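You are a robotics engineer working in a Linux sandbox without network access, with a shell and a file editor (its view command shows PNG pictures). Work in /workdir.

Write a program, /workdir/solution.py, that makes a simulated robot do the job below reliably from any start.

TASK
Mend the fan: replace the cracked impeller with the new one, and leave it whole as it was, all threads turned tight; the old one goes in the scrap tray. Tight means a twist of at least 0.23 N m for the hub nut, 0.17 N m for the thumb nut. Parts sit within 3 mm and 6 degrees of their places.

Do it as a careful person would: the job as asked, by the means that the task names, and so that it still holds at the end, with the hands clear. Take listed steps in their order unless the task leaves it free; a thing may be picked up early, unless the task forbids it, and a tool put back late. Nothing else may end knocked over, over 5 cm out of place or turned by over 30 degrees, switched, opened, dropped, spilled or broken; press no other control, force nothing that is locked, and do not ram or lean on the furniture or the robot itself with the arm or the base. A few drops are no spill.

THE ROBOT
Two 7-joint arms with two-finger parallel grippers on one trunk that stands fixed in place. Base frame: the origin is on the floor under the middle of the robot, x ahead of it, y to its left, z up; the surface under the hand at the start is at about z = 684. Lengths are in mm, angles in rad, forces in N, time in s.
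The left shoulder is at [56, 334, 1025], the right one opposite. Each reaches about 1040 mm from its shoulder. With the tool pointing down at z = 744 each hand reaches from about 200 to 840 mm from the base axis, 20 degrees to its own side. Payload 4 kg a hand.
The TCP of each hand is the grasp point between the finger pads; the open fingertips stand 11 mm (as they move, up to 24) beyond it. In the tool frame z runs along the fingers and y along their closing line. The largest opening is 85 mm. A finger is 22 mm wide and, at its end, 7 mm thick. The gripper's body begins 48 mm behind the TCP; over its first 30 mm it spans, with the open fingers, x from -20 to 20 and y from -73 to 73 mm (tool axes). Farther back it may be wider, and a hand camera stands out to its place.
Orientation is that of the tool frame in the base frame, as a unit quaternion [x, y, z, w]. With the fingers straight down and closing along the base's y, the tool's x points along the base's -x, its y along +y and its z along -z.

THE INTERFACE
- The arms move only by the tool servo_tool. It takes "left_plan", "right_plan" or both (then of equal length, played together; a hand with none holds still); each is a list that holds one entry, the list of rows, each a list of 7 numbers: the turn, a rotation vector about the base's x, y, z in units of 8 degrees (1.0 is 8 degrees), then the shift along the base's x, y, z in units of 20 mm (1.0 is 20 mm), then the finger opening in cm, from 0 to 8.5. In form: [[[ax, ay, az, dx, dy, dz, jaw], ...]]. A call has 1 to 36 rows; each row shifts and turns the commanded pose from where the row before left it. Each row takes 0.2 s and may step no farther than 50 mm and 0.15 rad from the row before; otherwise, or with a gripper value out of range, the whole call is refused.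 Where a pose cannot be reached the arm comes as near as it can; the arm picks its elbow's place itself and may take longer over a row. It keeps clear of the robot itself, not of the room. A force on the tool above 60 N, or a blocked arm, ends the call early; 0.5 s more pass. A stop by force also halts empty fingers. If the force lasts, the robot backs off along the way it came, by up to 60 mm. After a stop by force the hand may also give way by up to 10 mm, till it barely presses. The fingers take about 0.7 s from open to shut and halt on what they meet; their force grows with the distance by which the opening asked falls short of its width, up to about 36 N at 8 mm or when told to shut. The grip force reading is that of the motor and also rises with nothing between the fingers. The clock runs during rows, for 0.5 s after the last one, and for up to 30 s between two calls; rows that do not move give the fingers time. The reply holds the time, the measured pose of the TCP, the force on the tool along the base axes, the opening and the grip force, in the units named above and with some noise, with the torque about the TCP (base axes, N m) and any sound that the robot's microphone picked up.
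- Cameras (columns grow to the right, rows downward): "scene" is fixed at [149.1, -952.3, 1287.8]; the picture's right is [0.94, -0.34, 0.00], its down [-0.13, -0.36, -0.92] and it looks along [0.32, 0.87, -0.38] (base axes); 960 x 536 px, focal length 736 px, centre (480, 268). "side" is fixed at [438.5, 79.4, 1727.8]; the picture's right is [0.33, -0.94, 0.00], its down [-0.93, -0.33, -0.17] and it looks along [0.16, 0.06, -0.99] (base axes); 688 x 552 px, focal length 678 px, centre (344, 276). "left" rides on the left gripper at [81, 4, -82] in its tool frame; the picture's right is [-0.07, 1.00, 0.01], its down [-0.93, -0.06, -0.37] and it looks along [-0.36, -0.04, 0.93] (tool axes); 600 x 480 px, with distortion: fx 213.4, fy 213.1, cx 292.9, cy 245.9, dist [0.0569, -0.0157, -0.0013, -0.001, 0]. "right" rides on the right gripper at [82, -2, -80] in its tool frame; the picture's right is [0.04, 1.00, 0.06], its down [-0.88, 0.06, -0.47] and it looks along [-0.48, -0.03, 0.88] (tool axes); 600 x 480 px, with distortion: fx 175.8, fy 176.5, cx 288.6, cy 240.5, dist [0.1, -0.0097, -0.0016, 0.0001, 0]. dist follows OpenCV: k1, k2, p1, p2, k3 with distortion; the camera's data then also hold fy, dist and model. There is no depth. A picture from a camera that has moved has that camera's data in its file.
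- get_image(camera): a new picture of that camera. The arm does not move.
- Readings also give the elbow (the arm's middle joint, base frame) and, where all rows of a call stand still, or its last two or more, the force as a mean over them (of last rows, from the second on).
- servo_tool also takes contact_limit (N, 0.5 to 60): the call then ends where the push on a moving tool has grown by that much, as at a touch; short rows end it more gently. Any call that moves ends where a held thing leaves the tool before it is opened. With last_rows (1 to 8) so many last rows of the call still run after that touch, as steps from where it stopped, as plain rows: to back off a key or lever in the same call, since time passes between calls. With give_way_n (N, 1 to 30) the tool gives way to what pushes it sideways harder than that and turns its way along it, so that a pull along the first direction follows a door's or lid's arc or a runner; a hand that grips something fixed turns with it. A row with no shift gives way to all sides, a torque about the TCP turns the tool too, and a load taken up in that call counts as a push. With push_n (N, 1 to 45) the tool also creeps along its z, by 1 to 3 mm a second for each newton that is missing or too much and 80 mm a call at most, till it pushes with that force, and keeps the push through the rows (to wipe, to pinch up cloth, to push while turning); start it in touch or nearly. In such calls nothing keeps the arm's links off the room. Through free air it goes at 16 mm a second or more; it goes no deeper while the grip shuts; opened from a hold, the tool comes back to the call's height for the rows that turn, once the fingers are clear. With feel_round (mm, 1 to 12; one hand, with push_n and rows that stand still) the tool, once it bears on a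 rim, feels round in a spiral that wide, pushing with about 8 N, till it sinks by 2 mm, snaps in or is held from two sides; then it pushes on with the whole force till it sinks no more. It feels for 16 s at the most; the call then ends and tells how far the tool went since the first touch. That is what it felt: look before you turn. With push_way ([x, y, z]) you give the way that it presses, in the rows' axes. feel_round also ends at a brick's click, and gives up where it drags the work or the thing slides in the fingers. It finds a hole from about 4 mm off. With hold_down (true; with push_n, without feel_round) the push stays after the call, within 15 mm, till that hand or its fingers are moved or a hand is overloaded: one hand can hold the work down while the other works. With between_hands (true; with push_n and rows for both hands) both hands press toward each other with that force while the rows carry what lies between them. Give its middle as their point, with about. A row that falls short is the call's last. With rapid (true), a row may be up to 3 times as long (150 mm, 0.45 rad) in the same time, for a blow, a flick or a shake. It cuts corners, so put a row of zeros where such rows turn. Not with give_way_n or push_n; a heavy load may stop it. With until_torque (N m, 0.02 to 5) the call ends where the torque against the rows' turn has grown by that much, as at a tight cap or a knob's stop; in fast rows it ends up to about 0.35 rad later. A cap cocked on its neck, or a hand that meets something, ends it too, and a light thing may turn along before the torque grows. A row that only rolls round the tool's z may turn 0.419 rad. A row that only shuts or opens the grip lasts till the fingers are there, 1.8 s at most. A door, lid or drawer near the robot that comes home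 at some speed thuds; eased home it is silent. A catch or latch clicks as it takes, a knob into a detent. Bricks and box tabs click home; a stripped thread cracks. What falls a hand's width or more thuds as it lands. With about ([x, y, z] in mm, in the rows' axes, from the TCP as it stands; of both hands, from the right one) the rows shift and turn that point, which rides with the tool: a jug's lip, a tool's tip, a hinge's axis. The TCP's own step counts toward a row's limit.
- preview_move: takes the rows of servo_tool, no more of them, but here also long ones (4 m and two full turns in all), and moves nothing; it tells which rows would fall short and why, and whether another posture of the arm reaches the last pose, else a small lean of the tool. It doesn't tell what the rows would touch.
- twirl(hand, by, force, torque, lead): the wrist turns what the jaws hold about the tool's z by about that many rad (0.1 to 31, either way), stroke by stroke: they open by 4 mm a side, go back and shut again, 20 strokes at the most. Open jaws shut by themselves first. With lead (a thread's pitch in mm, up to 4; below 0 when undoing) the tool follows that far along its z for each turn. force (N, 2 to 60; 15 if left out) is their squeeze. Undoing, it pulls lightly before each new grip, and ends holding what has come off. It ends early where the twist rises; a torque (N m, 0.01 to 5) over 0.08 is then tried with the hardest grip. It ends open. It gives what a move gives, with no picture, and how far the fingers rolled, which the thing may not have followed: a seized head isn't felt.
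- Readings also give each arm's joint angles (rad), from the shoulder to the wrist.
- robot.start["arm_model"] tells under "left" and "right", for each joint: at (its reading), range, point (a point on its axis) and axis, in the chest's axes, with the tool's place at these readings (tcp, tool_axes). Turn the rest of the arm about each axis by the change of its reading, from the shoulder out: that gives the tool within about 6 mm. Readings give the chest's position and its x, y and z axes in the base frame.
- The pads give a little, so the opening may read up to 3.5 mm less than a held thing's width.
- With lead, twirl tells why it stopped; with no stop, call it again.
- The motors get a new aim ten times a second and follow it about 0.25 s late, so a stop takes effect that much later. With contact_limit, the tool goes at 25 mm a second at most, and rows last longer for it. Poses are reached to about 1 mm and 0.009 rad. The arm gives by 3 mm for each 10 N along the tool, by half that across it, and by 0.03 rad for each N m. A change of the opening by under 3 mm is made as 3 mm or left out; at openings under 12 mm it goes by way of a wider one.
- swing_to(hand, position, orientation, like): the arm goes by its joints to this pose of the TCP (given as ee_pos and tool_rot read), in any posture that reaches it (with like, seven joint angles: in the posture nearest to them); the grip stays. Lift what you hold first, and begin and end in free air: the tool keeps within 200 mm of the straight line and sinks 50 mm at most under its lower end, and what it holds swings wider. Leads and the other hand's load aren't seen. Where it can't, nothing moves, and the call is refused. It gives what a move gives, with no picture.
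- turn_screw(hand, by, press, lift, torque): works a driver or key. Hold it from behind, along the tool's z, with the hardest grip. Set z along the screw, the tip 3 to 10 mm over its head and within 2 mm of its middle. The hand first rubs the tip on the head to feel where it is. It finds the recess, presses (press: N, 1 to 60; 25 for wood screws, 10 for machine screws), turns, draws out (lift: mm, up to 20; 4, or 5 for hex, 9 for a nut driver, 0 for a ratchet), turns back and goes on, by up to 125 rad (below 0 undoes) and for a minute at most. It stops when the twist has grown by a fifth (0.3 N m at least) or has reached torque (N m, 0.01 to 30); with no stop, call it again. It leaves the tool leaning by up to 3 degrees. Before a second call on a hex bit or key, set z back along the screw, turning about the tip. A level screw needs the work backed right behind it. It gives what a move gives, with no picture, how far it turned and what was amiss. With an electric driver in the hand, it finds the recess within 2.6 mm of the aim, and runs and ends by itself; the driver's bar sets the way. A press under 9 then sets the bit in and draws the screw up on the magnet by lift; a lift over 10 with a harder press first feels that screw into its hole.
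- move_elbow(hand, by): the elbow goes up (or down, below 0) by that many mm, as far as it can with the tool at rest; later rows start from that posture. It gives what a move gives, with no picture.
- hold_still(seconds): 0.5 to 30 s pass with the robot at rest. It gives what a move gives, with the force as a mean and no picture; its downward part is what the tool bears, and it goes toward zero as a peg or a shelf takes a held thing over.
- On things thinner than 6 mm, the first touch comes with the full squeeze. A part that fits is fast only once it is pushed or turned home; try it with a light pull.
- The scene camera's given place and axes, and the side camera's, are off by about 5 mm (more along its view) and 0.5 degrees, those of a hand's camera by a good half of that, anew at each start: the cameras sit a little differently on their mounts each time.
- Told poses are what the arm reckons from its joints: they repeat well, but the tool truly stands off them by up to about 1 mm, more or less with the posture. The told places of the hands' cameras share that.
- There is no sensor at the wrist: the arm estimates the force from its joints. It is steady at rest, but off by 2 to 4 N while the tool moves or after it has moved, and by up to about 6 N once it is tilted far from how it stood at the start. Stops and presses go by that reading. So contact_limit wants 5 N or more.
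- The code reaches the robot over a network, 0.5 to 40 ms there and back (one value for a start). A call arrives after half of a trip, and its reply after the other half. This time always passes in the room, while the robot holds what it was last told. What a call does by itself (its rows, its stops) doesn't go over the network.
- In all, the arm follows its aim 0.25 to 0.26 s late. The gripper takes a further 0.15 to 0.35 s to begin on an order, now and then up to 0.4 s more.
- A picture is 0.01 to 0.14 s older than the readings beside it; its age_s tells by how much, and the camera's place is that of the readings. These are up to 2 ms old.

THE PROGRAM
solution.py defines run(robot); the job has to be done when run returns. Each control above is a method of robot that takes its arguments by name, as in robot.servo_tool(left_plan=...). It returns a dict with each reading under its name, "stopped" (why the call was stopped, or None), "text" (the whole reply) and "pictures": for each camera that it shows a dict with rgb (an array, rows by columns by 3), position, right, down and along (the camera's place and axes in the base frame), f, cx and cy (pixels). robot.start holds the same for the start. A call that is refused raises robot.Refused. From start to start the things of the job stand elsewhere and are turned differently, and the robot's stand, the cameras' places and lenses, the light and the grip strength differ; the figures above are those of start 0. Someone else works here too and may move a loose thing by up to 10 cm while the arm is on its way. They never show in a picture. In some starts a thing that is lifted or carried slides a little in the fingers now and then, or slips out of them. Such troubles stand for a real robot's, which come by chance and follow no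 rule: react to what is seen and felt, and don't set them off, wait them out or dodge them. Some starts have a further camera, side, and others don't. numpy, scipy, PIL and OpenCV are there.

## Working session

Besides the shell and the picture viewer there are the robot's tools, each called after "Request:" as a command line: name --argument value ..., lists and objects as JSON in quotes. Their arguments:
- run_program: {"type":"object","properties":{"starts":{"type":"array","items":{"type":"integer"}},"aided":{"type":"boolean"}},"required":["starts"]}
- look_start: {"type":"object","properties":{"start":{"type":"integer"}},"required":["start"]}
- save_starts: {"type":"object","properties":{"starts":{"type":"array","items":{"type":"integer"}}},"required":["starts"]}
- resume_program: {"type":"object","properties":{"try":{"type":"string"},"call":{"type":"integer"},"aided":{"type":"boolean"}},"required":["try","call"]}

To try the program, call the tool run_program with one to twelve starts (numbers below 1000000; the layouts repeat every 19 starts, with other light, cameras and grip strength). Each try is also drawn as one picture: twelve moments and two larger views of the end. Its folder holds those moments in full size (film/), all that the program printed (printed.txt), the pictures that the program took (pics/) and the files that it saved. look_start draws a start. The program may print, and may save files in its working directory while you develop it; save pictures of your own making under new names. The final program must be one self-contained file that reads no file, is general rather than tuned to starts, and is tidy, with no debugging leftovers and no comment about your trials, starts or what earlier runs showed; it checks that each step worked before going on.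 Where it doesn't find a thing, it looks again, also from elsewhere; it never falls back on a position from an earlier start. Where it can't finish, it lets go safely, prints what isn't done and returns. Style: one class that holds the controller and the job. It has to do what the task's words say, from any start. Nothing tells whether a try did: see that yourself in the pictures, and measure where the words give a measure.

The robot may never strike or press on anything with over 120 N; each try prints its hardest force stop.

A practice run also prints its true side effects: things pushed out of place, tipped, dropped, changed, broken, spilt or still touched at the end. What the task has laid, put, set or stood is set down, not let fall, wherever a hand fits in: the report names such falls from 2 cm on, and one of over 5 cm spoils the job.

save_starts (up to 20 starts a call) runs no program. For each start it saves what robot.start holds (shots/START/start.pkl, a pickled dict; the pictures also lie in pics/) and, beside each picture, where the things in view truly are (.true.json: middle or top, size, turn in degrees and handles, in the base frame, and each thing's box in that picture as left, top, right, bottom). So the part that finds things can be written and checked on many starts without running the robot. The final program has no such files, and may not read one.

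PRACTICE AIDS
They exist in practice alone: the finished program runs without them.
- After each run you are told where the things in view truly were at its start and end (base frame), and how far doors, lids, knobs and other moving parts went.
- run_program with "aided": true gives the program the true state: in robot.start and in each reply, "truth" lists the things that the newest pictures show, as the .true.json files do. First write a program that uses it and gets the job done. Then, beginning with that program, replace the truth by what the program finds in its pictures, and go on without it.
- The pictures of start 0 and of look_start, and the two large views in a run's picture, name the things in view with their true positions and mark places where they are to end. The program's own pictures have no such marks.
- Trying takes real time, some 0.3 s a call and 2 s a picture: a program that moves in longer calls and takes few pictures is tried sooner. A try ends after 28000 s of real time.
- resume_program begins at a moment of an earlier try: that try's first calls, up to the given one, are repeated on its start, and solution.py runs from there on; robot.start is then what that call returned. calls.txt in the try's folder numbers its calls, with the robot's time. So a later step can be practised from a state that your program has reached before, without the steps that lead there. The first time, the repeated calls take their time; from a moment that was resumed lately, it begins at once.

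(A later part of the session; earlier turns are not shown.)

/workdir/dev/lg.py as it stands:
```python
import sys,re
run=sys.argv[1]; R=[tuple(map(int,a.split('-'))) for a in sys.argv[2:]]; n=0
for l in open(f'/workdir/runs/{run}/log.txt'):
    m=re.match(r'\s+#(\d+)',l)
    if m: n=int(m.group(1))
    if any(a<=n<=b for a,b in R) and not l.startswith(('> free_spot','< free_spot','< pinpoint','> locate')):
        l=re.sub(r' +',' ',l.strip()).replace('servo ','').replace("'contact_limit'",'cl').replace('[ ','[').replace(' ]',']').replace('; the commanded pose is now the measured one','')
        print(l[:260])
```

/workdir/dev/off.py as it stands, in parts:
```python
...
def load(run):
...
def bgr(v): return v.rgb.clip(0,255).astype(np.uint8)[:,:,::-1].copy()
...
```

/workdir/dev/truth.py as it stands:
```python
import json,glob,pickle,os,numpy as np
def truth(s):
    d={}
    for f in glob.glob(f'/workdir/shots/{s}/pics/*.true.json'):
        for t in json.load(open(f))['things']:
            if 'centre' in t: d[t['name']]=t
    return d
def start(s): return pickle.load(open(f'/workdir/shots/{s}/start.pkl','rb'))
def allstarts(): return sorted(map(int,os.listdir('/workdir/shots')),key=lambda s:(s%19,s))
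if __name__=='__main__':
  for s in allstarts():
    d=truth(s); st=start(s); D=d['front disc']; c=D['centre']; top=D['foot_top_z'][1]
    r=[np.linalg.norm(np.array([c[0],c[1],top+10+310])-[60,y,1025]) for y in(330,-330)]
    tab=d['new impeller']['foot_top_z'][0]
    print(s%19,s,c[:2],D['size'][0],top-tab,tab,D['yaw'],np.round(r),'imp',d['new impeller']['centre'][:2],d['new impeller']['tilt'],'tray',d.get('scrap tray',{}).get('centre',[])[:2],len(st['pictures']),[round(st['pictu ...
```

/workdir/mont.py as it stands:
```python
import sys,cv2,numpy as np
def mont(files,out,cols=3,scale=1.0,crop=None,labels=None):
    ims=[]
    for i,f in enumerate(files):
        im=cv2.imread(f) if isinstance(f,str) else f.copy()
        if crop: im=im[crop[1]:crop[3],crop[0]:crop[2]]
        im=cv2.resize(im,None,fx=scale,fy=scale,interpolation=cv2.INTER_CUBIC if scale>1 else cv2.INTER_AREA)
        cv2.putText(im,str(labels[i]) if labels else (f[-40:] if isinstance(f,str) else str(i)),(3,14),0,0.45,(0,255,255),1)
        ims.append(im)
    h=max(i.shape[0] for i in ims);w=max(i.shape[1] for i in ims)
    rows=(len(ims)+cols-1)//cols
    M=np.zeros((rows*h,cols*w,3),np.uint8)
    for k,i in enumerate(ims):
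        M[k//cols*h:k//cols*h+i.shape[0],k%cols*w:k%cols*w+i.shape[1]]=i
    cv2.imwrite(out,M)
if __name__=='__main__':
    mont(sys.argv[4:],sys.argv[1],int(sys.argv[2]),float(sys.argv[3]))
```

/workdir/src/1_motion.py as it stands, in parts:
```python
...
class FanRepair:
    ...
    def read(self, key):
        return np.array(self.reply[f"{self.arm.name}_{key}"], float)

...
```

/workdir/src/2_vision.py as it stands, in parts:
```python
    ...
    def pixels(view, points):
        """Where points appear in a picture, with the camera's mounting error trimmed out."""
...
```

```bash
cd /workdir; grep -h HEARD runs/016_*/log.txt | cut -c1-260 | sed 's/time_s.: [0-9.]*//; s/stopped in row [0-9]*//' | awk '{print $NF, $(NF-1)}' | sort | uniq -c; grep -m2 HEARD runs/016_start49/log.txt | cut -c1-400; python3 dev/lg.py 016_start47 490-530 | cut -c1-200
```

```text
      2 "the hand)':
      1 fo "the
      1 measu the
     12 pop 'pop'}
      2 snap 'snap'}
      1 thud thud,
  HEARD {'stopped': None, 'time_s': 97.1, 'heard': 'pop'}  pop
  HEARD {'stopped': 'stopped in row 15 (left hand): the held thing left the tool; the commanded pose is now the measured one', 'time_s': 328.4, 'heard': 'thud', 'stopped in row 15 (left hand)': 'the held thing left the tool; the commanded pose is now the measured one'}  thud
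#490 1105s r [451.9 -67.5 906.1] yaw -145.9 F [-2.6 -1.9 0.6] Mz -0.15 w 41.2 0.1 j7 -0.588
#491 1106s r [451.9 -67.7 906.3] yaw -145.9 F [-2.6 -1.8 0.7] Mz -0.15 w 41.2 0.0 j7 -0.588
#492 1106s r [452.8 -68. 905.8] yaw -146.4 F [-1.9 -1.5 1.2] Mz -0.2 w 41.2 0.0 j7 -0.602
#493 1107s r [451.9 -68.6 905.9] yaw -146.4 F [-2. -0.1 0.4] Mz -0.21 w 41.2 0.0 j7 -0.595
#494 1110s r [451.7 -68. 884.3] yaw -146.4 F [-0.3 -0.8 0.3] Mz -0.03 w 41.2 0.0 j7 -0.614 {cl: 6.0}
#495 1112s r [451.8 -68. 884.6] yaw -146.4 F [-0.3 -0.7 0.4] Mz -0.01 w 29.2 77.2 j7 -0.616
#496 1113s r [452.4 -68.6 896.] yaw -146.4 F [-1.1 0.9 -0.6] Mz -0.18 w 29.2 76.2 j7 -0.599
HELD front disc [0.5 -0.5 0.7] tilt 0
> insert [3.457,845.202] #496
#497 1114s r [452. -68.2 1017.8] yaw -146.4 F [-0.7 -0.1 -1.4] Mz -0.05 w 29.2 76.3 j7 -0.49
HELD front disc [0.9 0.1 0.9] tilt 0
#498 1116s r [671.2 -135.4 1017.4] yaw -161.7 F [0.8 -1.6 -1.3] Mz -0.09 w 29.2 76.6 j7 -0.206
HELD front disc [0.7 0.4 1.3] tilt 0
#499 1117s r [670.7 -135.7 970.] yaw -161.8 F [-0.5 0.2 -1.3] Mz -0.3 w 29.2 76.8 j7 -0.278
HELD front disc [0.2 -1.3 1.7] tilt 1
#500 1119s r [670.9 -136.3 959.8] yaw -161.8 F [-0.4 0. -0.6] Mz -0.06 w 29.2 76.8 j7 -0.284 {cl: 6.0}
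HELD front disc [1. -0.7 1.9] tilt 1
#501 1119s r [671. -136. 960.2] yaw -161.8 F [-0.6 0.1 -0.6] Mz -0.06 w 29.2 76.8 j7 -0.284
HELD front disc [0.9 -1. 2.5] tilt 1
#502 1120s r [670.9 -135. 960.1] yaw -162.2 F [-0.6 -0.4 -0.5] Mz -0.09 w 29.2 76.7 j7 -0.29
HELD front disc [-0. -1. 1.6] tilt 1
#503 1121s r [670.7 -135.1 959.9] yaw -161.7 F [-0.7 -0.8 -0.3] Mz -0.13 w 29.2 77.2 j7 -0.29
HELD front disc [1.2 -0.9 0.8] tilt 1
#504 1122s r [670.7 -135.8 959.9] yaw -161.7 F [0.1 -1.3 -0.5] Mz -0.19 w 29.2 76.5 j7 -0.284
HELD front disc [1.2 -0.2 1.8] tilt 1
#505 1123s r [670.8 -135.6 960.3] yaw -162.2 F [-0.3 -1.3 -0.4] Mz -0.17 w 29.2 76.7 j7 -0.29
HELD front disc [1.1 -1.4 1.4] tilt 1
#506 1125s r [671.4 -136.1 952.6] yaw -162.2 F [0.3 -0.3 1.1] Mz -0.23 w 29.2 76.8 j7 -0.293 {cl: 6.0} TOUCH
HELD front disc [0.5 -0.9 2.1] tilt 1
#507 1134s r [675.2 -142.2 938.9] yaw -162.9 F [-1. -0.8 1.3] Mz -0.09 w 29.2 76.1 j7 -0.291 {'push_n': 8, 'feel_round': 4} the right tool went since the first touch: [3.6, -6.5, -13.8]|stopped in row
HELD front disc [0.7 -0.8 2.8] tilt 0
#508 1135s r [675. -142.6 939.7] yaw -162.9 F [-2.4 -1.4 -0.5] Mz -0.12 w 29.2 76.5 j7 -0.297 {cl: 6.0}
HELD front disc [0.9 -0.4 2.] tilt 1
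#509 1137s r [675. -142.6 939.7] yaw -162.9 F [-2.2 -1.4 0.2] Mz -0.12 w 40.4 0.1 j7 -0.297
#510 1138s r [675. -142. 959.8] yaw -162.9 F [-1. 0.1 0.6] Mz -0.24 w 40.4 0.1 j7 -0.278
> press_home [front disc] #510
> feel_height [[671. -135.4 934.4],12] #510
#511 1139s r [674.7 -142.4 973.1] yaw -162.9 F [-1.2 -1.1 0.2] Mz -0.27 w 40.4 0.1 j7 -0.264
#512 1139s r [670.8 -135.9 972.7] yaw -162.4 F [-0.3 -0.9 0.7] Mz -0.27 w 40.4 0.0 j7 -0.271
#513 1140s r [670.7 -135.6 970.6] yaw -162.4 F [-0.4 -0.5 1.4] Mz -0.19 w 40.4 0.1 j7 -0.274
#514 1142s r [670.7 -135.6 970.5] yaw -162.4 F [-0.4 -0.4 1.3] Mz -0.2 w 0.0 51.3 j7 -0.274
#515 1144s r [670.6 -135.5 958.5] yaw -162.4 F [0.8 -1.7 1.5] Mz -0.13 w 0.0 51.1 j7 -0.283 {cl: 6.0} TOUCH
#516 1145s r [670.7 -135.8 970.9] yaw -162.4 F [-0.8 -1.1 0.4] Mz -0.18 w 0.0 52.0 j7 -0.271
< feel_height 934.537
#517 1149s r [671.3 -135.5 958.4] yaw -162.4 F [-1. -0.5 3.8] Mz 0.02 w 0.0 66.5 j7 -0.279 {cl: 28} TOUCH
#518 1150s r [671.1 -136.1 970.3] yaw -162.4 F [0.5 -0.1 0.3] Mz -0.17 w 0.0 51.2 j7 -0.269
#519 1154s r [670.7 -135.5 958.1] yaw -162.4 F [-5.6 -3.1 35.1] Mz -0.01 w 0.0 66.9 j7 -0.284 {cl: 50}
#520 1156s r [670.6 -135.7 969.4] yaw -162.4 F [-0.5 -0.4 -0.6] Mz -0.12 w 0.0 51.3 j7 -0.264
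> feel_height [[671. -135.4 934.4],12] #520
#521 1156s r [670.9 -135.6 971.5] yaw -162.4 F [0.2 0.5 -0.7] Mz -0.08 w 0.0 51.4 j7 -0.262
#522 1157s r [671. -135.6 971.8] yaw -162.4 F [0.1 0.3 -0.4] Mz -0.07 w 0.0 51.3 j7 -0.26
#523 1158s r [670.6 -135.7 969.7] yaw -162.4 F [-0.3 0.6 -0.1] Mz -0.1 w 0.0 51.5 j7 -0.264
#524 1158s r [670.7 -135.6 969.8] yaw -162.4 F [-0.3 0.5 -0.2] Mz -0.1 w 0.0 50.7 j7 -0.262
#525 1161s r [670.6 -135.6 958.4] yaw -162.4 F [-1.7 -0.6 0.6] Mz -0.03 w 0.0 66.8 j7 -0.283 {cl: 6.0} TOUCH
#526 1162s r [670.9 -135.5 970.2] yaw -162.4 F [-1.7 0.3 0.7] Mz -0.14 w 0.0 51.5 j7 -0.272
< feel_height 934.437
#527 1162s r [670.5 -135.5 972.8] yaw -162.4 F [-1.9 -0.1 0.1] Mz -0.1 w 0.0 51.5 j7 -0.269
#528 1166s r [339.1 -469.1 1084.7] yaw 153.7 F [-0.9 -0.7 2.] Mz 0.0 w 0.0 52.2 j7 -0.017
END table 783.9370621035954 wide 1.0835765950063438 tall 1.2030375699440448 fan [671. -135.4 783.9] trim [[0.0, 0.0, 0.0, 0.0, 0.0, 0.0], [-5.58, -2.75, -1.64, -0.21, -0.53, -0.06]]
```

```bash
cd /workdir && python3 dev/lg.py 016_start26 55-112 | cut -c1-170
```

```text
#55 98s r [559. -65.9 864.3] yaw -152.1 F [0.1 1.2 -4.2] Mz -0.2 w 26.0 62.0 j7 -0.01 {cl: 50} heard: pop
HEARD {'stopped': None, 'time_s': 98.1, 'heard': 'pop'} pop
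HELD front disc [0.7 -0.2 -0.9] tilt 0
#56 99s r [559. -66. 864.] yaw -152.1 F [0. 1.2 -4.3] Mz -0.2 w 26.0 61.7 j7 -0.01
HELD front disc [0.7 -0.1 -0.6] tilt 0
> set_down [[352. -84. 703.2]] #56
#57 100s r [558.8 -65.7 914.7] yaw -152.1 F [1. 1.2 -3.9] Mz -0.17 w 26.0 61.4 j7 -0.01
HELD front disc [-0.1 -0.4 -0.3] tilt 0
#58 102s r [351.7 -84.1 914.1] yaw -139.9 F [0.4 2.1 -2.7] Mz -0.21 w 26.0 61.6 j7 -0.054
HELD front disc [0.1 -0.1 -0.7] tilt 1
#59 103s r [351. -83.5 807.9] yaw -139.9 F [-0.9 -0.3 -2.4] Mz -0.08 w 26.0 61.6 j7 -0.098
HELD front disc [0.8 -0.7 -0.5] tilt 1
#60 106s r [351.3 -84.4 795.] yaw -139.8 F [0. 0.8 2.2] Mz -0.08 w 26.0 61.9 j7 -0.096 {cl: 6.0} TOUCH
HELD front disc [0.5 0.2 0.4] tilt 0
#61 107s r [351.3 -84.4 795.] yaw -139.8 F [0.6 1.1 1.2] Mz -0.09 w 37.5 0.0 j7 -0.096
#62 108s r [351.9 -84. 815.1] yaw -139.8 F [1.1 0.4 -2.] Mz -0.08 w 37.5 0.1 j7 -0.093
> measure_studs [] #62
#63 109s r [351.4 -83.7 847.7] yaw -139.8 F [-0.4 0. -3.1] Mz -0.1 w 37.5 0.0 j7 -0.082
#64 110s r [492.4 -104.7 888.8] yaw -152.2 F [-0.8 1.6 -1.4] Mz -0.05 w 37.5 0.1 j7 -0.023
#65 112s r [492.9 -104.7 888.8] yaw -152.2 F [-0.3 1.1 -1.3] Mz -0.04 w 85.2 0.1 j7 -0.023
#66 PIC
> pinpoint [thumb nut,[557.6 -129.9 773.8]] #66
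#67 113s r [486.9 -161.3 846.8] yaw -158.1 F [0.4 2.2 -0.8] Mz -0.14 w 85.2 0.1 j7 -0.003
#68 114s r [487.5 -161.1 843.5] yaw -158.1 F [-0.5 0.3 -0.3] Mz -0.05 w 85.2 0.1 j7 -0.005
#69 114s r [487.6 -161. 843.6] yaw -158.1 F [-0.5 0.3 -0.3] Mz -0.04 w 85.2 0.1 j7 -0.005
#70 PIC
vote brass [557.6 -128.4 773.8] 0.94
CMP thumb nut [558.2 -129.3 773.8] err [0.2 0.7 -0.2] yaw 0.0 -92.0 tilt 0
> pinpoint [thumb nut,[561.5 -2.5 773.8]] #70
#71 115s r [487.5 -161. 848.4] yaw -158.1 F [-0.2 -0.1 -2.4] Mz -0.08 w 85.2 0.0 j7 -0.005
#72 117s r [498.6 -46.8 847.3] yaw -147.0 F [-0.2 0.5 -1.9] Mz -0.1 w 85.2 0.1 j7 -0.04
#73 119s r [498.7 -46. 844.3] yaw -147.0 F [0.1 0.8 -0.7] Mz -0.15 w 85.2 0.2 j7 -0.042
#74 120s r [498.7 -46.2 843.8] yaw -147.0 F [-0.3 0.7 -0.6] Mz -0.13 w 85.2 0.1 j7 -0.042
#75 PIC
vote brass [561.5 -2.5 773.8] 0.95
CMP thumb nut [561.7 -2.9 773.8] err [-0.3 0.1 -0.2] yaw 0.0 -92.0 tilt 0
> take_off [thumb nut] #75
> checked_spot [thumb nut,[right]] #75
#76 120s r [498.6 -46.2 848.3] yaw -147.0 F [0. 0.8 -1.6] Mz -0.13 w 85.2 0.1 j7 -0.04
#77 121s r [454.3 52.2 868.2] yaw -135.3 F [-0.8 0.4 -1.2] Mz -0.13 w 85.2 0.0 j7 -0.066
#78 122s r [454.4 52.1 868.4] yaw -135.5 F [-0.5 0.3 -1.1] Mz -0.11 w 85.2 0.1 j7 -0.065
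#79 PIC
< checked_spot [508. 108. 703.2]
> unscrew [thumb nut] #79
#80 128s r [557.5 -129.9 848.4] yaw 24.1 F [-1.9 2.1 -0.3] Mz -0.12 w 31.5 0.1 j7 -2.639
#81 129s r [556.9 -129.9 818.2] yaw 24.2 F [0.6 0.3 -1.] Mz -0.09 w 31.5 0.0 j7 -2.601
#82 130s r [556.9 -129.9 818.1] yaw 24.2 F [0.6 0.3 -1.1] Mz -0.09 w 31.5 0.1 j7 -2.601
#83 130s r [558.5 -130. 818.] yaw 24.2 F [-0.2 1.7 -1.4] Mz -0.12 w 31.5 0.1 j7 -2.608
#84 131s r [558.3 -129.5 818.3] yaw 24.8 F [0. 1.4 -1.2] Mz -0.12 w 31.5 0.0 j7 -2.595
#85 132s r [558.3 -128.6 818.4] yaw 24.4 F [-0.5 0.9 -1.7] Mz -0.16 w 31.5 0.1 j7 -2.609
#86 133s r [557.6 -129.7 818.1] yaw 24.4 F [0.3 1. -0.6] Mz -0.12 w 31.5 0.0 j7 -2.606
#87 135s r [558. -128.9 808.6] yaw 24.4 F [-0.1 0.1 0.3] Mz -0.2 w 31.5 0.1 j7 -2.595 {cl: 6.0} TOUCH
!! unscrew RuntimeError('the fingers landed on top of the thumb nut')
!! take_off RuntimeError('the fingers landed on top of the thumb nut')
> recover [] #87
#88 136s r [558. -128.9 808.6] yaw 24.4 F [0. 0. 0.] Mz -0.2 w 31.5 0.0 j7 -2.597
#89 137s r [558. -128.9 808.6] yaw 24.4 F [0.2 0.5 -0.9] Mz -0.21 w 39.5 0.0 j7 -2.597
#90 138s r [557.6 -129. 833.6] yaw 24.4 F [0.4 0.4 -2.3] Mz -0.22 w 39.5 0.1 j7 -2.616
#91 139s r [557.7 -129.1 833.5] yaw 24.4 F [0.3 0.4 -2.4] Mz -0.22 w 39.5 0.0 j7 -2.616
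> take_off [thumb nut] #91
> checked_spot [thumb nut,[right]] #91
#92 140s r [557.5 -128.6 847.4] yaw 24.5 F [-1.4 0.3 -1.7] Mz -0.27 w 39.5 0.0 j7 -2.628
#93 145s r [455.6 52.9 867.] yaw -135.3 F [-0.2 1.2 -0.5] Mz -0.1 w 39.5 0.0 j7 -0.068
#94 147s r [455.5 53.3 867.4] yaw -135.6 F [0.3 0.3 -1.] Mz -0.07 w 85.2 0.0 j7 -0.072
#95 PIC
< checked_spot [508. 108. 703.2]
> unscrew [thumb nut] #95
#96 153s r [558.4 -128.9 847.7] yaw 24.2 F [-1.6 1.6 -1.6] Mz -0.2 w 31.5 0.0 j7 -2.625
#97 154s r [558. -129.3 816.8] yaw 24.5 F [-0.5 0.8 -0.7] Mz -0.22 w 31.5 0.1 j7 -2.599
#98 154s r [557.9 -129.3 817.3] yaw 24.5 F [-0.6 0.8 -0.7] Mz -0.22 w 31.5 0.1 j7 -2.599
#99 156s r [558.2 -128.7 808.9] yaw 24.5 F [-0.4 0.7 1.3] Mz -0.14 w 31.5 0.7 j7 -2.588 {cl: 6.0} TOUCH
!! unscrew RuntimeError('the fingers landed on top of the thumb nut')
!! take_off RuntimeError('the fingers landed on top of the thumb nut')
> recover [] #99
#100 157s r [558.2 -128.7 808.9] yaw 24.5 F [-0.3 0.8 1.4] Mz -0.14 w 31.5 0.1 j7 -2.588
#101 158s r [557.7 -128.5 808.5] yaw 24.5 F [1. 0.5 -0.7] Mz -0.15 w 39.5 0.0 j7 -2.597
#102 159s r [558. -128.5 833.8] yaw 24.5 F [-1.2 0.9 -2.4] Mz -0.19 w 39.5 0.0 j7 -2.616
#103 160s r [557.7 -128.7 833.3] yaw 24.5 F [-1.2 0.8 -2.4] Mz -0.18 w 39.5 0.0 j7 -2.616
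> take_off [thumb nut] #103
> checked_spot [thumb nut,[right]] #103
#104 161s r [557.8 -128.4 847.5] yaw 24.5 F [-0.4 -0.2 -2.1] Mz -0.23 w 39.5 0.1 j7 -2.628
#105 166s r [455.4 52.1 866.9] yaw -135.6 F [0.8 0.2 -1.9] Mz -0.25 w 39.5 0.0 j7 -0.07
#106 168s r [456.1 51.4 866.7] yaw -136.0 F [0.2 0.2 -1.8] Mz -0.29 w 84.8 0.1 j7 -0.072
#107 PIC
< checked_spot [508. 108. 703.2]
> unscrew [thumb nut] #107
#108 174s r [558.5 -131.3 847.1] yaw 24.1 F [-0.4 1.7 -1.1] Mz -0.19 w 31.5 0.1 j7 -2.623
#109 174s r [557.9 -131. 816.6] yaw 24.1 F [0.8 0.2 -0.1] Mz -0.08 w 31.5 0.0 j7 -2.599
#110 175s r [558.2 -131.1 816.8] yaw 24.1 F [0.8 0.2 -0.1] Mz -0.07 w 31.5 0.1 j7 -2.599
#111 176s r [557.7 -129.4 816.9] yaw 24.1 F [0.5 -1.2 -0.5] Mz -0.11 w 31.5 0.0 j7 -2.602
#112 177s r [558. -129. 816.4] yaw 24.5 F [-0.3 1. -1.7] Mz -0.07 w 31.5 0.1 j7 -2.604
```

```bash
cd /workdir && cat > dev/around.py <<'E'
import sys,re,subprocess
run=sys.argv[1]; b,a=int(sys.argv[2]),int(sys.argv[3]); k=int(sys.argv[4]) if len(sys.argv)>4 else 0
n=0; ns=[]
for l in open(f'/workdir/runs/{run}/log.txt'):
    m=re.match(r'\s+#(\d+)',l)
    if m: n=int(m.group(1))
    if l.startswith('!!') and n not in ns: ns.append(n)
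print('=====',run,'errors at',ns,flush=True)
subprocess.run(['python3','/workdir/dev/lg.py',run,f'{ns[k]-b}-{ns[k]+a}'])
E
python3 dev/around.py 016_start42 8 3 | cut -c1-330; python3 dev/around.py 016_start54 5 2 | cut -c1-200;  python3 dev/around.py 016_start32 12 22 1 | cut -c1-150
```

```text
===== 016_start42 errors at [123, 146, 169, 179]
#115 189s l [560.7 111.3 953.1] yaw 156.2 F [-0.2 1.3 0.4] Mz -0.17 w 85.3 0.0 j7 0.208
#116 190s l [561. 111.3 953.4] yaw 156.2 F [-0.2 1.3 0.3] Mz -0.17 w 85.3 0.1 j7 0.208
#117 PIC
vote brass [631.7 74.7 882.] 0.98
CMP thumb nut [631.5 74.6 882.] err [0.5 0.6 -1.] yaw 0.0 -84.0 tilt 0
> take_off [thumb nut] #117
> checked_spot [thumb nut,[left]] #117
#118 191s l [561.2 111.4 960.2] yaw 156.2 F [-1.2 1.3 -1.3] Mz -0.09 w 85.3 0.0 j7 0.204
#119 192s l [515.8 216.3 966.6] yaw 165.9 F [-1. 0.3 -0.8] Mz 0.01 w 85.3 0.0 j7 0.22
#120 193s l [516.1 216.3 966.9] yaw 165.7 F [-1.3 0.6 -0.9] Mz -0.02 w 85.3 0.1 j7 0.218
#121 PIC
< checked_spot [592. 192. 802.8]
> unscrew [thumb nut] #121
#122 199s l [623.3 -53.3 960.] yaw -31.6 F [0.3 2.2 -0.5] Mz -0.09 w 34.5 0.1 j7 3.047
#123 200s l [639.4 -64.8 936.] yaw -31.5 F [-0.9 1.8 0.6] Mz -0.23 w 34.5 0.1 j7 3.058 left hand out of reach, approached as far as the arm can: row 2 (row 2: joint 7 at its end (1 is at the shoulder); short by 12.0 mm and 0.0 rad)
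!! unscrew RuntimeError("a pose is out of the left arm's reach")
!! take_off RuntimeError("a pose is out of the left arm's reach")
> recover [] #123
#124 201s l [639.3 -64.9 936.1] yaw -31.5 F [-0.9 1.8 0.6] Mz -0.26 w 34.5 0.0 j7 3.058
#125 202s l [639.3 -64.9 936.2] yaw -31.5 F [-1. 1.9 0.6] Mz -0.24 w 42.3 0.0 j7 3.058
#126 203s l [639.3 -64.9 936.1] yaw -31.5 F [-1. 1.8 0.7] Mz -0.26 w 42.3 0.1 j7 3.058
===== 016_start54 errors at [214, 225, 236, 247]
#209 473s l [614.7 36.4 780.6] yaw 152.2 F [-0.9 -0.4 0.5] Mz 0.1 w 39.2 0.2 j7 0.356
#210 474s l [614.5 36.5 779.7] yaw 152.2 F [-1.1 -0.4 -0.3] Mz 0.2 w 38.7 0.0 j7 0.356
#211 474s l [615.1 35.9 779.7] yaw 151.9 F [-0.5 -0.6 0.1] Mz 0.23 w 39.2 0.5 j7 0.367
#212 476s l [614.9 35.9 768.] yaw 151.9 F [-1.7 1.1 -0.3] Mz 0.24 w 38.7 0.1 j7 0.368 {cl: 6.0}
#213 478s l [614.8 35.7 768.1] yaw 151.9 F [-1.9 0.8 0.1] Mz 0.25 w 27.3 95.5 j7 0.368
#214 481s l [614.6 35.7 768.4] yaw 151.8 F [19.9 -12.5 -29.8] Mz 0.23 w 27.3 95.9 j7 0.363
HELD cracked impeller [0.2 0.4 -0.3] tilt 1
!! pick RuntimeError('the cracked impeller did not come up')
!! scrap RuntimeError('the cracked impeller did not come up')
> recover [] #214
#215 482s l [614.5 36. 768.4] yaw 151.9 F [-1.2 0.9 0.3] Mz 0.2 w 27.3 96.1 j7 0.372
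HELD cracked impeller [0.3 0.1 -0.3] tilt 0
#216 484s l [614.6 35.9 768.7] yaw 151.9 F [-2.2 -0.1 0.5] Mz 0.06 w 36.1 0.0 j7 0.37
===== 016_start32 errors at [102, 295]
#283 576s l [541.5 366.1 681.8] yaw -175.6 F [-0.9 0.7 -0.4] Mz -0.2 w 40.2 0.0 j7 -0.031
> put_on [new impeller] #283
#284 577s l [541.5 366.2 682.8] yaw -175.6 F [-1.7 0.8 -0.6] Mz -0.23 w 40.2 0.0 j7 -0.031
#285 579s l [340.6 469.3 919.8] yaw -153.5 F [-1.1 -2.2 -0.8] Mz -0.06 w 39.8 0.0 j7 0.03
> pick [new impeller] #285
> pinpoint [new impeller,[522.6 -356.5 619.4]] #285
#286 581s r [455.3 -356.9 717.4] yaw 176.4 F [-1.3 -0.5 -0.1] Mz 0.12 w 40.2 0.0 j7 -0.379
#287 583s r [455. -356.6 717.1] yaw 176.6 F [-1.5 -0.6 -0.5] Mz 0.12 w 85.0 0.0 j7 -0.379
#288 PIC
vote blue [522.6 -356.5 619.4] 0.75
CMP new impeller [522. -356.8 619.4] err [-1. 0.2 -0.6] yaw -77.1 -128.0 tilt 0
#289 585s r [521. -354.9 679.1] yaw 176.7 F [-1.1 -1.8 -1.1] Mz -0.05 w 41.0 0.1 j7 -0.384
#290 586s r [521. -355.9 670.5] yaw 176.7 F [-0.5 -0.7 -1.] Mz -0.11 w 41.0 0.1 j7 -0.386
#291 587s r [520.9 -355.9 670.2] yaw 176.7 F [-0.6 -0.6 -1.] Mz -0.11 w 41.0 0.0 j7 -0.386
#292 588s r [522.1 -356.1 669.4] yaw 176.7 F [-1.1 -0.7 -0.8] Mz 0.0 w 41.0 0.0 j7 -0.384
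#293 589s r [522.2 -357.1 669.6] yaw 176.7 F [-0.9 -0.5 -0.9] Mz -0.05 w 41.0 0.0 j7 -0.384
#294 590s r [522.2 -357.4 658.4] yaw 176.7 F [-0.3 -1.2 -1.] Mz 0.0 w 41.0 0.0 j7 -0.387 {cl: 6.0}
#295 592s r [522.2 -357.5 658.4] yaw 176.7 F [-0.3 -1.3 -1.1] Mz 0.0 w 0.0 35.2 j7 -0.387
!! pick RuntimeError('the fingers missed the new impeller')
!! put_on RuntimeError('the fingers missed the new impeller')
> recover [] #295
#296 592s r [522.2 -357.4 658.4] yaw 176.7 F [-0.3 -1.3 -1.] Mz -0.01 w 0.0 35.0 j7 -0.387
#297 594s r [522.2 -357.4 658.4] yaw 176.7 F [-0.3 -1.2 -1.] Mz 0.01 w 8.2 0.1 j7 -0.387
#298 595s r [522.6 -357.8 684.4] yaw 176.7 F [-0.5 -1.8 -0.6] Mz -0.03 w 8.2 0.0 j7 -0.372
#299 596s r [522.5 -357.7 683.9] yaw 176.7 F [-0.6 -1.7 -0.7] Mz -0.01 w 8.2 0.0 j7 -0.372
> put_on [new impeller] #299
> pick [new impeller] #299
> pinpoint [new impeller,[522. -356.8 619.4]] #299
#300 597s r [454.6 -358.7 717.5] yaw 176.6 F [-0.1 0.2 -1.5] Mz 0.11 w 8.2 0.0 j7 -0.393
#301 598s r [454.7 -358.8 717.5] yaw 176.6 F [0.1 0.5 -1.8] Mz 0.02 w 85.0 0.1 j7 -0.387
#302 PIC
vote blue [514.5 -376.3 619.4] 0.14
CMP new impeller [522. -356.8 619.4] err [-52. 32.2 -0.6] yaw -77.1 -128.0 tilt 0
#303 600s r [495.8 -361.4 849.3] yaw 176.6 F [-0.2 0.2 0.] Mz 0.06 w 85.0 0.1 j7 -0.243
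#304 601s r [495.8 -361.4 848.9] yaw 176.6 F [-0.2 0.1 0.1] Mz 0.04 w 85.0 0.1 j7 -0.243
#305 PIC
vote blue [573. -388.3 619.4] 0.81
> pinpoint [new impeller,[573. -388.3 619.4]] #305
#306 602s r [505.4 -387. 716.6] yaw 173.7 F [-1.5 -1. -0.9] Mz 0.1 w 85.0 0.0 j7 -0.328
#307 603s r [505.5 -386.7 717.3] yaw 173.7 F [-1.7 -1.2 -0.6] Mz 0.09 w 85.0 0.0 j7 -0.33
#308 PIC
vote blue [573. -388.3 619.4] 0.75
CMP new impeller [572.8 -388.8 619.4] err [-1.2 0.2 -0.6] yaw -76.6 -128.0 tilt 0
#309 605s r [572.6 -388.9 678.7] yaw 173.2 F [-1.6 -0.5 -1.6] Mz 0.15 w 41.0 0.1 j7 -0.302
#310 606s r [572.9 -388.8 668.4] yaw 173.2 F [-1.3 -1.4 -1.8] Mz 0.21 w 41.0 0.0 j7 -0.304
#311 606s r [572.9 -388.9 668.9] yaw 173.2 F [-1.3 -1.3 -1.8] Mz 0.2 w 41.0 0.0 j7 -0.305
#312 608s r [572.7 -389.2 658.5] yaw 173.2 F [0.1 -1.2 -1.6] Mz 0.11 w 41.0 0.0 j7 -0.307 {cl: 6.0}
#313 609s r [572.6 -389.2 658.5] yaw 173.2 F [0. -1.3 -1.5] Mz 0.1 w 28.1 52.7 j7 -0.307
#314 610s r [572.6 -389.3 670.7] yaw 173.2 F [-1.3 -0.6 -0.3] Mz 0.13 w 28.1 53.3 j7 -0.302
HELD new impeller [1.2 0.3 -0.6] tilt 0
> insert [3.664,657.416] #314
#315 612s r [572.8 -388.7 743.7] yaw 173.2 F [0.2 -1.7 -0.8] Mz 0.08 w 28.1 52.3 j7 -0.291
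HELD new impeller [1. -0.3 0.4] tilt 0
#316 615s r [601.3 -1.3 743.7] yaw -150.0 F [-1.7 -0.5 -1.2] Mz 0.07 w 28.1 53.2 j7 -0.265
HELD new impeller [1.6 0.2 0.4] tilt 1
#317 616s r [602.2 -1.7 742.3] yaw -150.0 F [-0.5 -1.1 -0.8] Mz 0.07 w 28.1 53.3 j7 -0.264
HELD new impeller [0.7 0.6 -0.2] tilt 1
```

```bash
cd /workdir && python3 dev/around.py 016_start38 5 16 | cut -c1-200; python3 dev/around.py 016_start49 7 2 | cut -c1-200; cat runs/016_start49/printed.txt | head -20; ls runs/016_start49
```

```text
===== 016_start38 errors at [295, 319, 333, 351]
#290 595s l [439. 180.2 727.1] yaw -166.9 F [-0.1 1.1 0.4] Mz 0.07 w 33.2 0.0 j7 0.321
#291 597s l [438.8 180.1 710.1] yaw -166.9 F [-0.4 0.7 0.2] Mz 0.08 w 33.2 0.0 j7 0.365 {cl: 6.0}
#292 599s l [438.8 180.1 710.2] yaw -166.9 F [-0.5 0.7 0.2] Mz 0.07 w 22.1 52.6 j7 0.365
#293 600s l [438.4 180.1 721.7] yaw -166.9 F [-1. 3. -0.5] Mz -0.06 w 22.1 52.6 j7 0.339
HELD hub nut [0.1 -0.2 -0.2] tilt 0
> insert [5.897,751.105] #293
#294 601s l [438.9 180.1 798.1] yaw -166.9 F [1. 1.4 -0.9] Mz 0.03 w 22.1 52.0 j7 0.19
HELD hub nut [0.6 -0.2 -0.6] tilt 0
#295 603s l [540.5 149.7 798.3] yaw -95.4 F [-0.7 0.6 -0.4] Mz 0.16 w 0.0 39.1 j7 -1.068 stopped in row 10 (left hand): the held thing left the tool
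HELD hub nut [-32.5 50.8 -92.8] tilt 115
!! insert RuntimeError('the left arm was stopped: stopped in row 10 (left hand): the held thing left the tool')
!! start_thread RuntimeError('the left arm was stopped: stopped in row 10 (left hand): the held thing left the tool')
!! screw_on RuntimeError('the left arm was stopped: stopped in row 10 (left hand): the held thing left the tool')
> recover [] #295
#296 604s l [540.3 149.8 798.4] yaw -95.4 F [-0.4 -0.1 -0.1] Mz 0.15 w 0.0 38.7 j7 -1.061
HELD hub nut [-33.3 51.7 -92.9] tilt 123
#297 606s l [540.4 149.9 798.5] yaw -95.4 F [1.1 -0.1 0.] Mz 0.18 w 8.0 0.1 j7 -1.056
#298 607s l [540.8 150.2 823.5] yaw -95.3 F [0.8 1.2 0.6] Mz 0.01 w 8.0 0.0 j7 -1.08
#299 608s l [540.6 150. 823.5] yaw -95.4 F [0.6 1.3 0.3] Mz 0.04 w 8.0 0.0 j7 -1.086
> screw_on [hub nut] #299
> start_thread [hub nut] #299
> pick [hub nut] #299
> pinpoint [hub nut,[540.3 150.3 683.7]] #299
#300 611s l [465.3 171.3 795.9] yaw 159.1 F [0.7 0.6 0.5] Mz 0.07 w 8.0 0.0 j7 0.656
#301 612s l [465.3 170.9 753.9] yaw 159.2 F [-0.5 -0.5 -0.8] Mz 0.03 w 8.0 0.0 j7 0.71
#302 614s l [465.4 170.8 754.2] yaw 159.2 F [-0.5 -0.5 -0.7] Mz 0.04 w 84.8 0.1 j7 0.71
#303 PIC
vote red [564.3 151.8 683.7] 0.01
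CMP hub nut [540.3 150.3 683.7] err [33.3 -51.7 4.7] yaw 123.7 -125.0 tilt 123
#304 615s l [464.9 171.2 795.1] yaw 159.3 F [1.2 0.1 0.5] Mz 0.03 w 84.8 0.1 j7 0.654
#305 616s l [488.3 161.8 909.5] yaw 159.2 F [0.2 -0.3 -1.1] Mz -0.08 w 84.8 0.1 j7 0.48
#306 617s l [488.4 161.9 909.5] yaw 159.3 F [-0.1 -0.2 -0.7] Mz -0.08 w 84.8 0.1 j7 0.478
#307 PIC
vote red [507.3 202.8 683.7] 0.97
> pinpoint [hub nut,[507.3 202.8 683.7]] #307
#308 619s l [431.1 215.7 795.1] yaw 163.9 F [1.5 0.8 0.6] Mz 0.09 w 84.8 0.0 j7 0.709
#309 620s l [431. 216.3 753.5] yaw 163.9 F [0.4 1.3 -1.1] Mz 0.04 w 84.8 0.1 j7 0.794
#310 621s l [431.1 216.3 753.9] yaw 163.9 F [0.3 1.1 -1.2] Mz 0.03 w 84.8 0.0 j7 0.794
#311 PIC
vote red [507.3 201.3 683.7] 0.97
CMP hub nut [507.4 201.7 683.7] err [0.4 -0.3 4.7] yaw 123.7 -125.0 tilt 123
===== 016_start49 errors at [142, 458, 518, 578, 633]
#135 308s l [574. 120.9 912.7] yaw -24.2 F [3.1 2.6 -7.2] Mz -0.03 w 22.4 87.9 j7 -2.424
HELD thumb nut [1.7 0.2 0.8] tilt 0
#136 310s l [574.4 120.7 912.7] yaw -24.7 F [2.2 -1.4 -0.5] Mz -0.09 w 30.7 0.0 j7 -2.417
#137 316s l [575.4 120.6 913.] yaw -19.8 F [1.1 -0.5 0.7] Mz -0.05 w 30.7 0.0 j7 2.459
#138 317s l [574.6 121.1 912.7] yaw -19.7 F [1.4 1. 2.] Mz -0.04 w 22.8 87.3 j7 2.457
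#139 323s l [574.4 120.8 916.1] yaw -24.4 F [0.9 0.1 0.4] Mz -0.03 w 22.8 87.8 j7 -2.449
HELD thumb nut [1.3 -0.7 0.1] tilt 0
#140 324s l [575.2 120.7 926.4] yaw -24.6 F [1.8 -0.6 -1.3] Mz -0.08 w 22.8 87.6 j7 -2.456
HELD thumb nut [1.5 -0.6 -0.2] tilt 0
> set_down [[524. 236. 804.]] #140
#141 325s l [574.1 120.7 958.1] yaw -24.6 F [1.9 -1.3 -0.7] Mz -0.08 w 22.8 87.1 j7 -2.485
HELD thumb nut [1.6 -0.6 0.1] tilt 0
#142 328s l [540. 201.1 958.5] yaw -140.5 F [0.8 -0.9 0.7] Mz 0.03 w 0.0 63.3 j7 -0.49 heard: thud|stopped in row 15 (left hand): the held thing left the tool
HEARD {'stopped': 'stopped in row 15 (left hand): the held thing left the tool', 'time_s': 328.4, 'heard': 'thud', 'stopped in row 15 (left hand)': 'the held thing left the tool'} thud
HELD thumb nut [65.2 173.1 -127.3] tilt 90
!! set_down RuntimeError('the left arm was stopped: stopped in row 15 (left hand): the held thing left the tool')
!! take_off RuntimeError('the left arm was stopped: stopped in row 15 (left hand): the held thing left the tool')
> recover [] #142
#143 329s l [540. 201.1 958.4] yaw -140.5 F [0.7 -1.1 0.8] Mz 0.04 w 0.0 70.0 j7 -0.49
HELD thumb nut [-11.8 -331.9 -126.2] tilt 0
#144 330s l [540. 201.5 958.6] yaw -140.5 F [0.9 -1.1 0.9] Mz 0.0 w 7.9 0.1 j7 -0.496
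Trouble when trying to take the thumb nut off: the left arm was stopped: stopped in row 15 (left hand): the held thing left the tool; the commanded pose is now the measured one
Trouble when trying to fit the thumb nut: the thumb nut is nowhere to be seen
Trouble when trying to fit the thumb nut: the thumb nut is nowhere to be seen
Trouble when trying to fit the thumb nut: the thumb nut is nowhere to be seen
Trouble when trying to fit the thumb nut: the thumb nut is nowhere to be seen
Not done: fit the thumb nut; fit the front disc; press the front disc home; draw the hands back
calls.txt
film
film.png
log.txt
pics
printed.txt
solution.py
state_041.pkl
state_060.pkl
state_072.pkl
state_109.pkl
state_146.pkl
state_164.pkl
state_204.pkl
state_220.pkl
state_268.pkl
state_323.pkl
state_345.pkl
state_401.pkl
state_462.pkl
state_522.pkl
state_582.pkl
views.pkl
```

```bash
cd /workdir && grep CMP runs/016_start47/log.txt; python3 dev/around.py 016_start39 12 1 | cut -c1-260; python3 dev/around.py 016_start50 18 1 | cut -c1-260 | grep -v "w 3[0-9]\|w 8[0-9]"
```

```text
  CMP thumb nut [ 664.9 -206.4  862.7] err [-0.1  0.6 -0.3] yaw 0.0 -95.0 tilt 0
  CMP thumb nut [677.2 -64.5 862.7] err [-0.8  0.5 -0.3] yaw 0.0 -95.0 tilt 0
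  CMP cracked impeller [497.3  92.7 783.9] err [-1.7  0.7 -0.1] yaw -69.3 -69.0 tilt 0
  CMP scrap tray [670.8  80.1 783.9] err [-0.2  2.1 -0.1] yaw 0.0 -117.0 tilt 0
  CMP new impeller [ 565.7 -400.9  783.9] err [ 0.7  1.1 -0.1] yaw -116.1 141.0 tilt 0
  CMP hub nut [ 670.9 -332.7  783.9] err [-0.1  1.3 -0.1] yaw 65.0 44.0 tilt 0
  CMP guard [ 416.6 -324.6  783.9] err [-0.4  0.4 -0.1] yaw -111.4 -112.0 tilt 0
  CMP thumb nut [ 613.8 -318.6  783.9] err [-0.2  0.4 -0.1] yaw 167.1 49.0 tilt 0
  CMP thumb nut [ 501.7 -227.   783.9] err [-0.3 -0.  -0.1] yaw 121.6 0.0 tilt 0
  CMP front disc [452.1 -68.2 783.9] err [-0.9 -0.2 -0.1] yaw -79.4 -79.0 tilt 0
===== 016_start39 errors at [330]
#318 672s l [261.3 77.7 698.9] yaw 128.7 F [-2.1 -1.3 0.3] Mz 0.03 w 38.4 0.1 j7 -1.456
#319 673s l [261.9 76.2 699.4] yaw 128.7 F [-1.2 -0.8 0.4] Mz 0.16 w 38.4 0.0 j7 -1.452
#320 675s l [261.5 76.3 687.8] yaw 128.7 F [-0.5 -0.3 1.5] Mz 0.14 w 38.4 0.0 j7 -1.464 {cl: 6.0}
#321 676s l [261.4 76.3 687.8] yaw 128.4 F [-1.3 -0.4 2.] Mz 0.1 w 27.9 79.9 j7 -1.457
#322 678s l [261.5 76. 699.9] yaw 128.4 F [-2.3 -0.9 -0.6] Mz 0.1 w 27.9 79.7 j7 -1.445
HELD new impeller [0.5 -0.1 -0.1] tilt 0
> insert [2.572,687.443] #322
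#323 679s l [260.6 76.1 774.4] yaw 128.4 F [-2. -0.9 -0.1] Mz 0.09 w 27.9 80.1 j7 -1.361
HELD new impeller [0.4 -0.2 0.4] tilt 0
#324 681s l [517.2 4. 774.4] yaw 147.4 F [-1.5 -0.9 0.8] Mz 0.23 w 27.9 80.0 j7 -0.841
HELD new impeller [0.9 -0. 0.4] tilt 0
#325 682s l [517.6 4.3 771.7] yaw 147.4 F [-2.2 -1.2 0.5] Mz 0.31 w 27.9 80.0 j7 -0.84
HELD new impeller [0.5 0.7 0.1] tilt 0
#326 684s l [517.8 4.3 761.5] yaw 147.4 F [-1.2 -1.7 0.9] Mz 0.16 w 27.9 79.9 j7 -0.843 {cl: 6.0}
HELD new impeller [0.3 0.7 0.3] tilt 0
#327 684s l [517.9 4.2 761.8] yaw 147.4 F [-1.2 -1.7 0.9] Mz 0.15 w 27.9 79.4 j7 -0.843
HELD new impeller [0.2 0.8 -0.] tilt 0
#328 687s l [518. 3.6 746.1] yaw 147.4 F [-1.1 -0.4 1.4] Mz 0.07 w 27.9 79.6 j7 -0.848 {cl: 6.0} TOUCH
HELD new impeller [0.1 0.4 0.7] tilt 0
#329 695s l [515.9 3.7 744.] yaw 147.5 F [-1. -1.4 1.1] Mz 0.15 w 27.9 79.7 j7 -0.881 {'push_n': 8, 'feel_round': 4} the left tool went since the first touch: [-1.7, 0.0, -2.2]|stopped in row 3 (left hand): it sank and bears again, or is held from two sides
HELD new impeller [1.2 0.3 -1.2] tilt 2
#330 696s l [516.9 3.5 743.7] yaw 147.5 F [-1. -1.4 0.6] Mz 0.13 w 27.9 79.7 j7 -0.845 {cl: 6.0} TOUCH
HELD new impeller [0.2 0.5 0.1] tilt 0
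!! insert RuntimeError('the new impeller did not go onto its seat')
!! put_on RuntimeError('the new impeller did not go onto its seat')
> recover [] #330
#331 697s l [516.9 3.5 743.7] yaw 147.5 F [-1.2 -1.4 0.4] Mz 0.14 w 27.9 79.4 j7 -0.845
HELD new impeller [0.2 0.5 0.1] tilt 0
===== 016_start50 errors at [326]
#308 662s r [563.1 -97. 864.9] yaw -155.2 F [-1.9 0.5 -0.7] Mz -0.15 w 0.0 51.0 j7 0.215
#309 664s r [347.8 98.2 867.] yaw -124.1 F [0.1 0.5 0.1] Mz 0.07 w 0.0 51.0 j7 0.131
#311 PIC
vote grey [376.6 136.1 744.3] 0.75
CMP guard [376. 135.9 744.3] err [0. -1.1 -0.7] yaw -60.3 -60.0 tilt 0
#316 673s r [376.9 135.3 795.6] yaw -124.1 F [-1.1 0.7 0.8] Mz 0.06 w 22.3 67.6 j7 0.148
#317 674s r [376.9 135.5 807.8] yaw -124.1 F [-2.4 0.1 -1.6] Mz -0.05 w 22.3 68.1 j7 0.143
HELD guard [-0.9 0.5 0.5] tilt 0
> insert [3.578,808.121] #317
#318 675s r [377. 135.1 891.3] yaw -124.1 F [-2. 2. -1.] Mz 0.05 w 22.3 68.0 j7 0.134
HELD guard [-1. 0.9 -0.] tilt 0
#319 677s r [562.8 -96.6 890.8] yaw -154.8 F [-0.9 1.3 -0.1] Mz 0.02 w 22.3 67.9 j7 0.208
HELD guard [0.2 0.6 0.5] tilt 0
#320 678s r [563.4 -97.6 890.3] yaw -154.8 F [-0.9 0.9 -0.1] Mz 0.03 w 22.3 67.9 j7 0.208
HELD guard [0.6 0.6 -0.] tilt 0
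#321 679s r [563.7 -97.2 880.8] yaw -154.8 F [-2.3 0.9 0.7] Mz 0.03 w 22.3 67.7 j7 0.211 {cl: 6.0}
HELD guard [0.3 1.2 -0.5] tilt 0
#322 680s r [563.7 -97.2 880.7] yaw -154.8 F [-2.2 1. 0.6] Mz 0.04 w 22.3 67.9 j7 0.209
HELD guard [0.3 1.2 -0.4] tilt 0
#323 681s r [563. -96.7 880.5] yaw -154.8 F [-1. 1.4 -0.2] Mz 0.08 w 22.3 67.6 j7 0.213
HELD guard [0. 0.7 -0.2] tilt 0
#324 683s r [563.3 -96.4 875.3] yaw -154.8 F [-1.5 0.5 1.2] Mz -0.06 w 22.3 68.4 j7 0.211 {cl: 6.0} TOUCH
HELD guard [-0.3 1.4 -0.] tilt 0
#325 689s r [565.6 -100.2 870.1] yaw -154.5 F [-1.3 1.1 0.7] Mz 0.04 w 22.0 67.6 j7 0.269 {'push_n': 8, 'feel_round': 4} the right tool went since the first touch: [2.6, -3.4, -5.3]|stopped in row 3 (right hand): it sank and bears again, or is held from two si
HELD guard [0.4 3.2 -5.8] tilt 5
#326 690s r [566.3 -98.8 873.5] yaw -154.2 F [-1.4 3.2 -0.2] Mz 0.04 w 22.0 67.9 j7 0.223 {cl: 6.0} TOUCH
HELD guard [0.7 1.8 -3.2] tilt 2
!! insert RuntimeError('the guard did not go onto its seat')
!! put_on RuntimeError('the guard did not go onto its seat')
> recover [] #326
#327 691s r [566.7 -98.8 873.6] yaw -154.8 F [-3.3 2.2 1.7] Mz 0.06 w 22.0 67.7 j7 0.216
HELD guard [0.3 1.8 -3.3] tilt 2
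```

```bash
cd /workdir && cat > /tmp/a.py <<'E'
exec(open('/workdir/dev/off.py').read())
J,V=load('016_start38')
v=V[311]; p=J.pixels(v,np.array([507.,202,690])).astype(int)
a=bgr(v)[max(p[1]-45,0):p[1]+45,p[0]-60:p[0]+60]
v=V[max(n for n in V if n<292)]; p=J.pixels(v,np.array([439.,180,690])).astype(int)
b=bgr(v)[max(p[1]-45,0):p[1]+45,p[0]-60:p[0]+60]
J,V=load('016_start47')
ns=[n for n in V if n>440]; print(ns)
ims=[cv2.resize(x,None,fx=5,fy=5,interpolation=cv2.INTER_CUBIC) for x in (a,b)]+[bgr(V[n]) for n in ns[-3:]]
fs=sorted(glob.glob('/workdir/runs/016_start54/film/*')); print(fs[-3:])
ims.append(cv2.resize(cv2.imread(fs[-1]),(600,450)))
mont(ims,'/workdir/v/a.png',3)
E
python3 /tmp/a.py
```

```text
[479, 483, 488]
['/workdir/runs/016_start54/film/09_356s.png', '/workdir/runs/016_start54/film/10_443s.png', '/workdir/runs/016_start54/film/11_529s.png']
```

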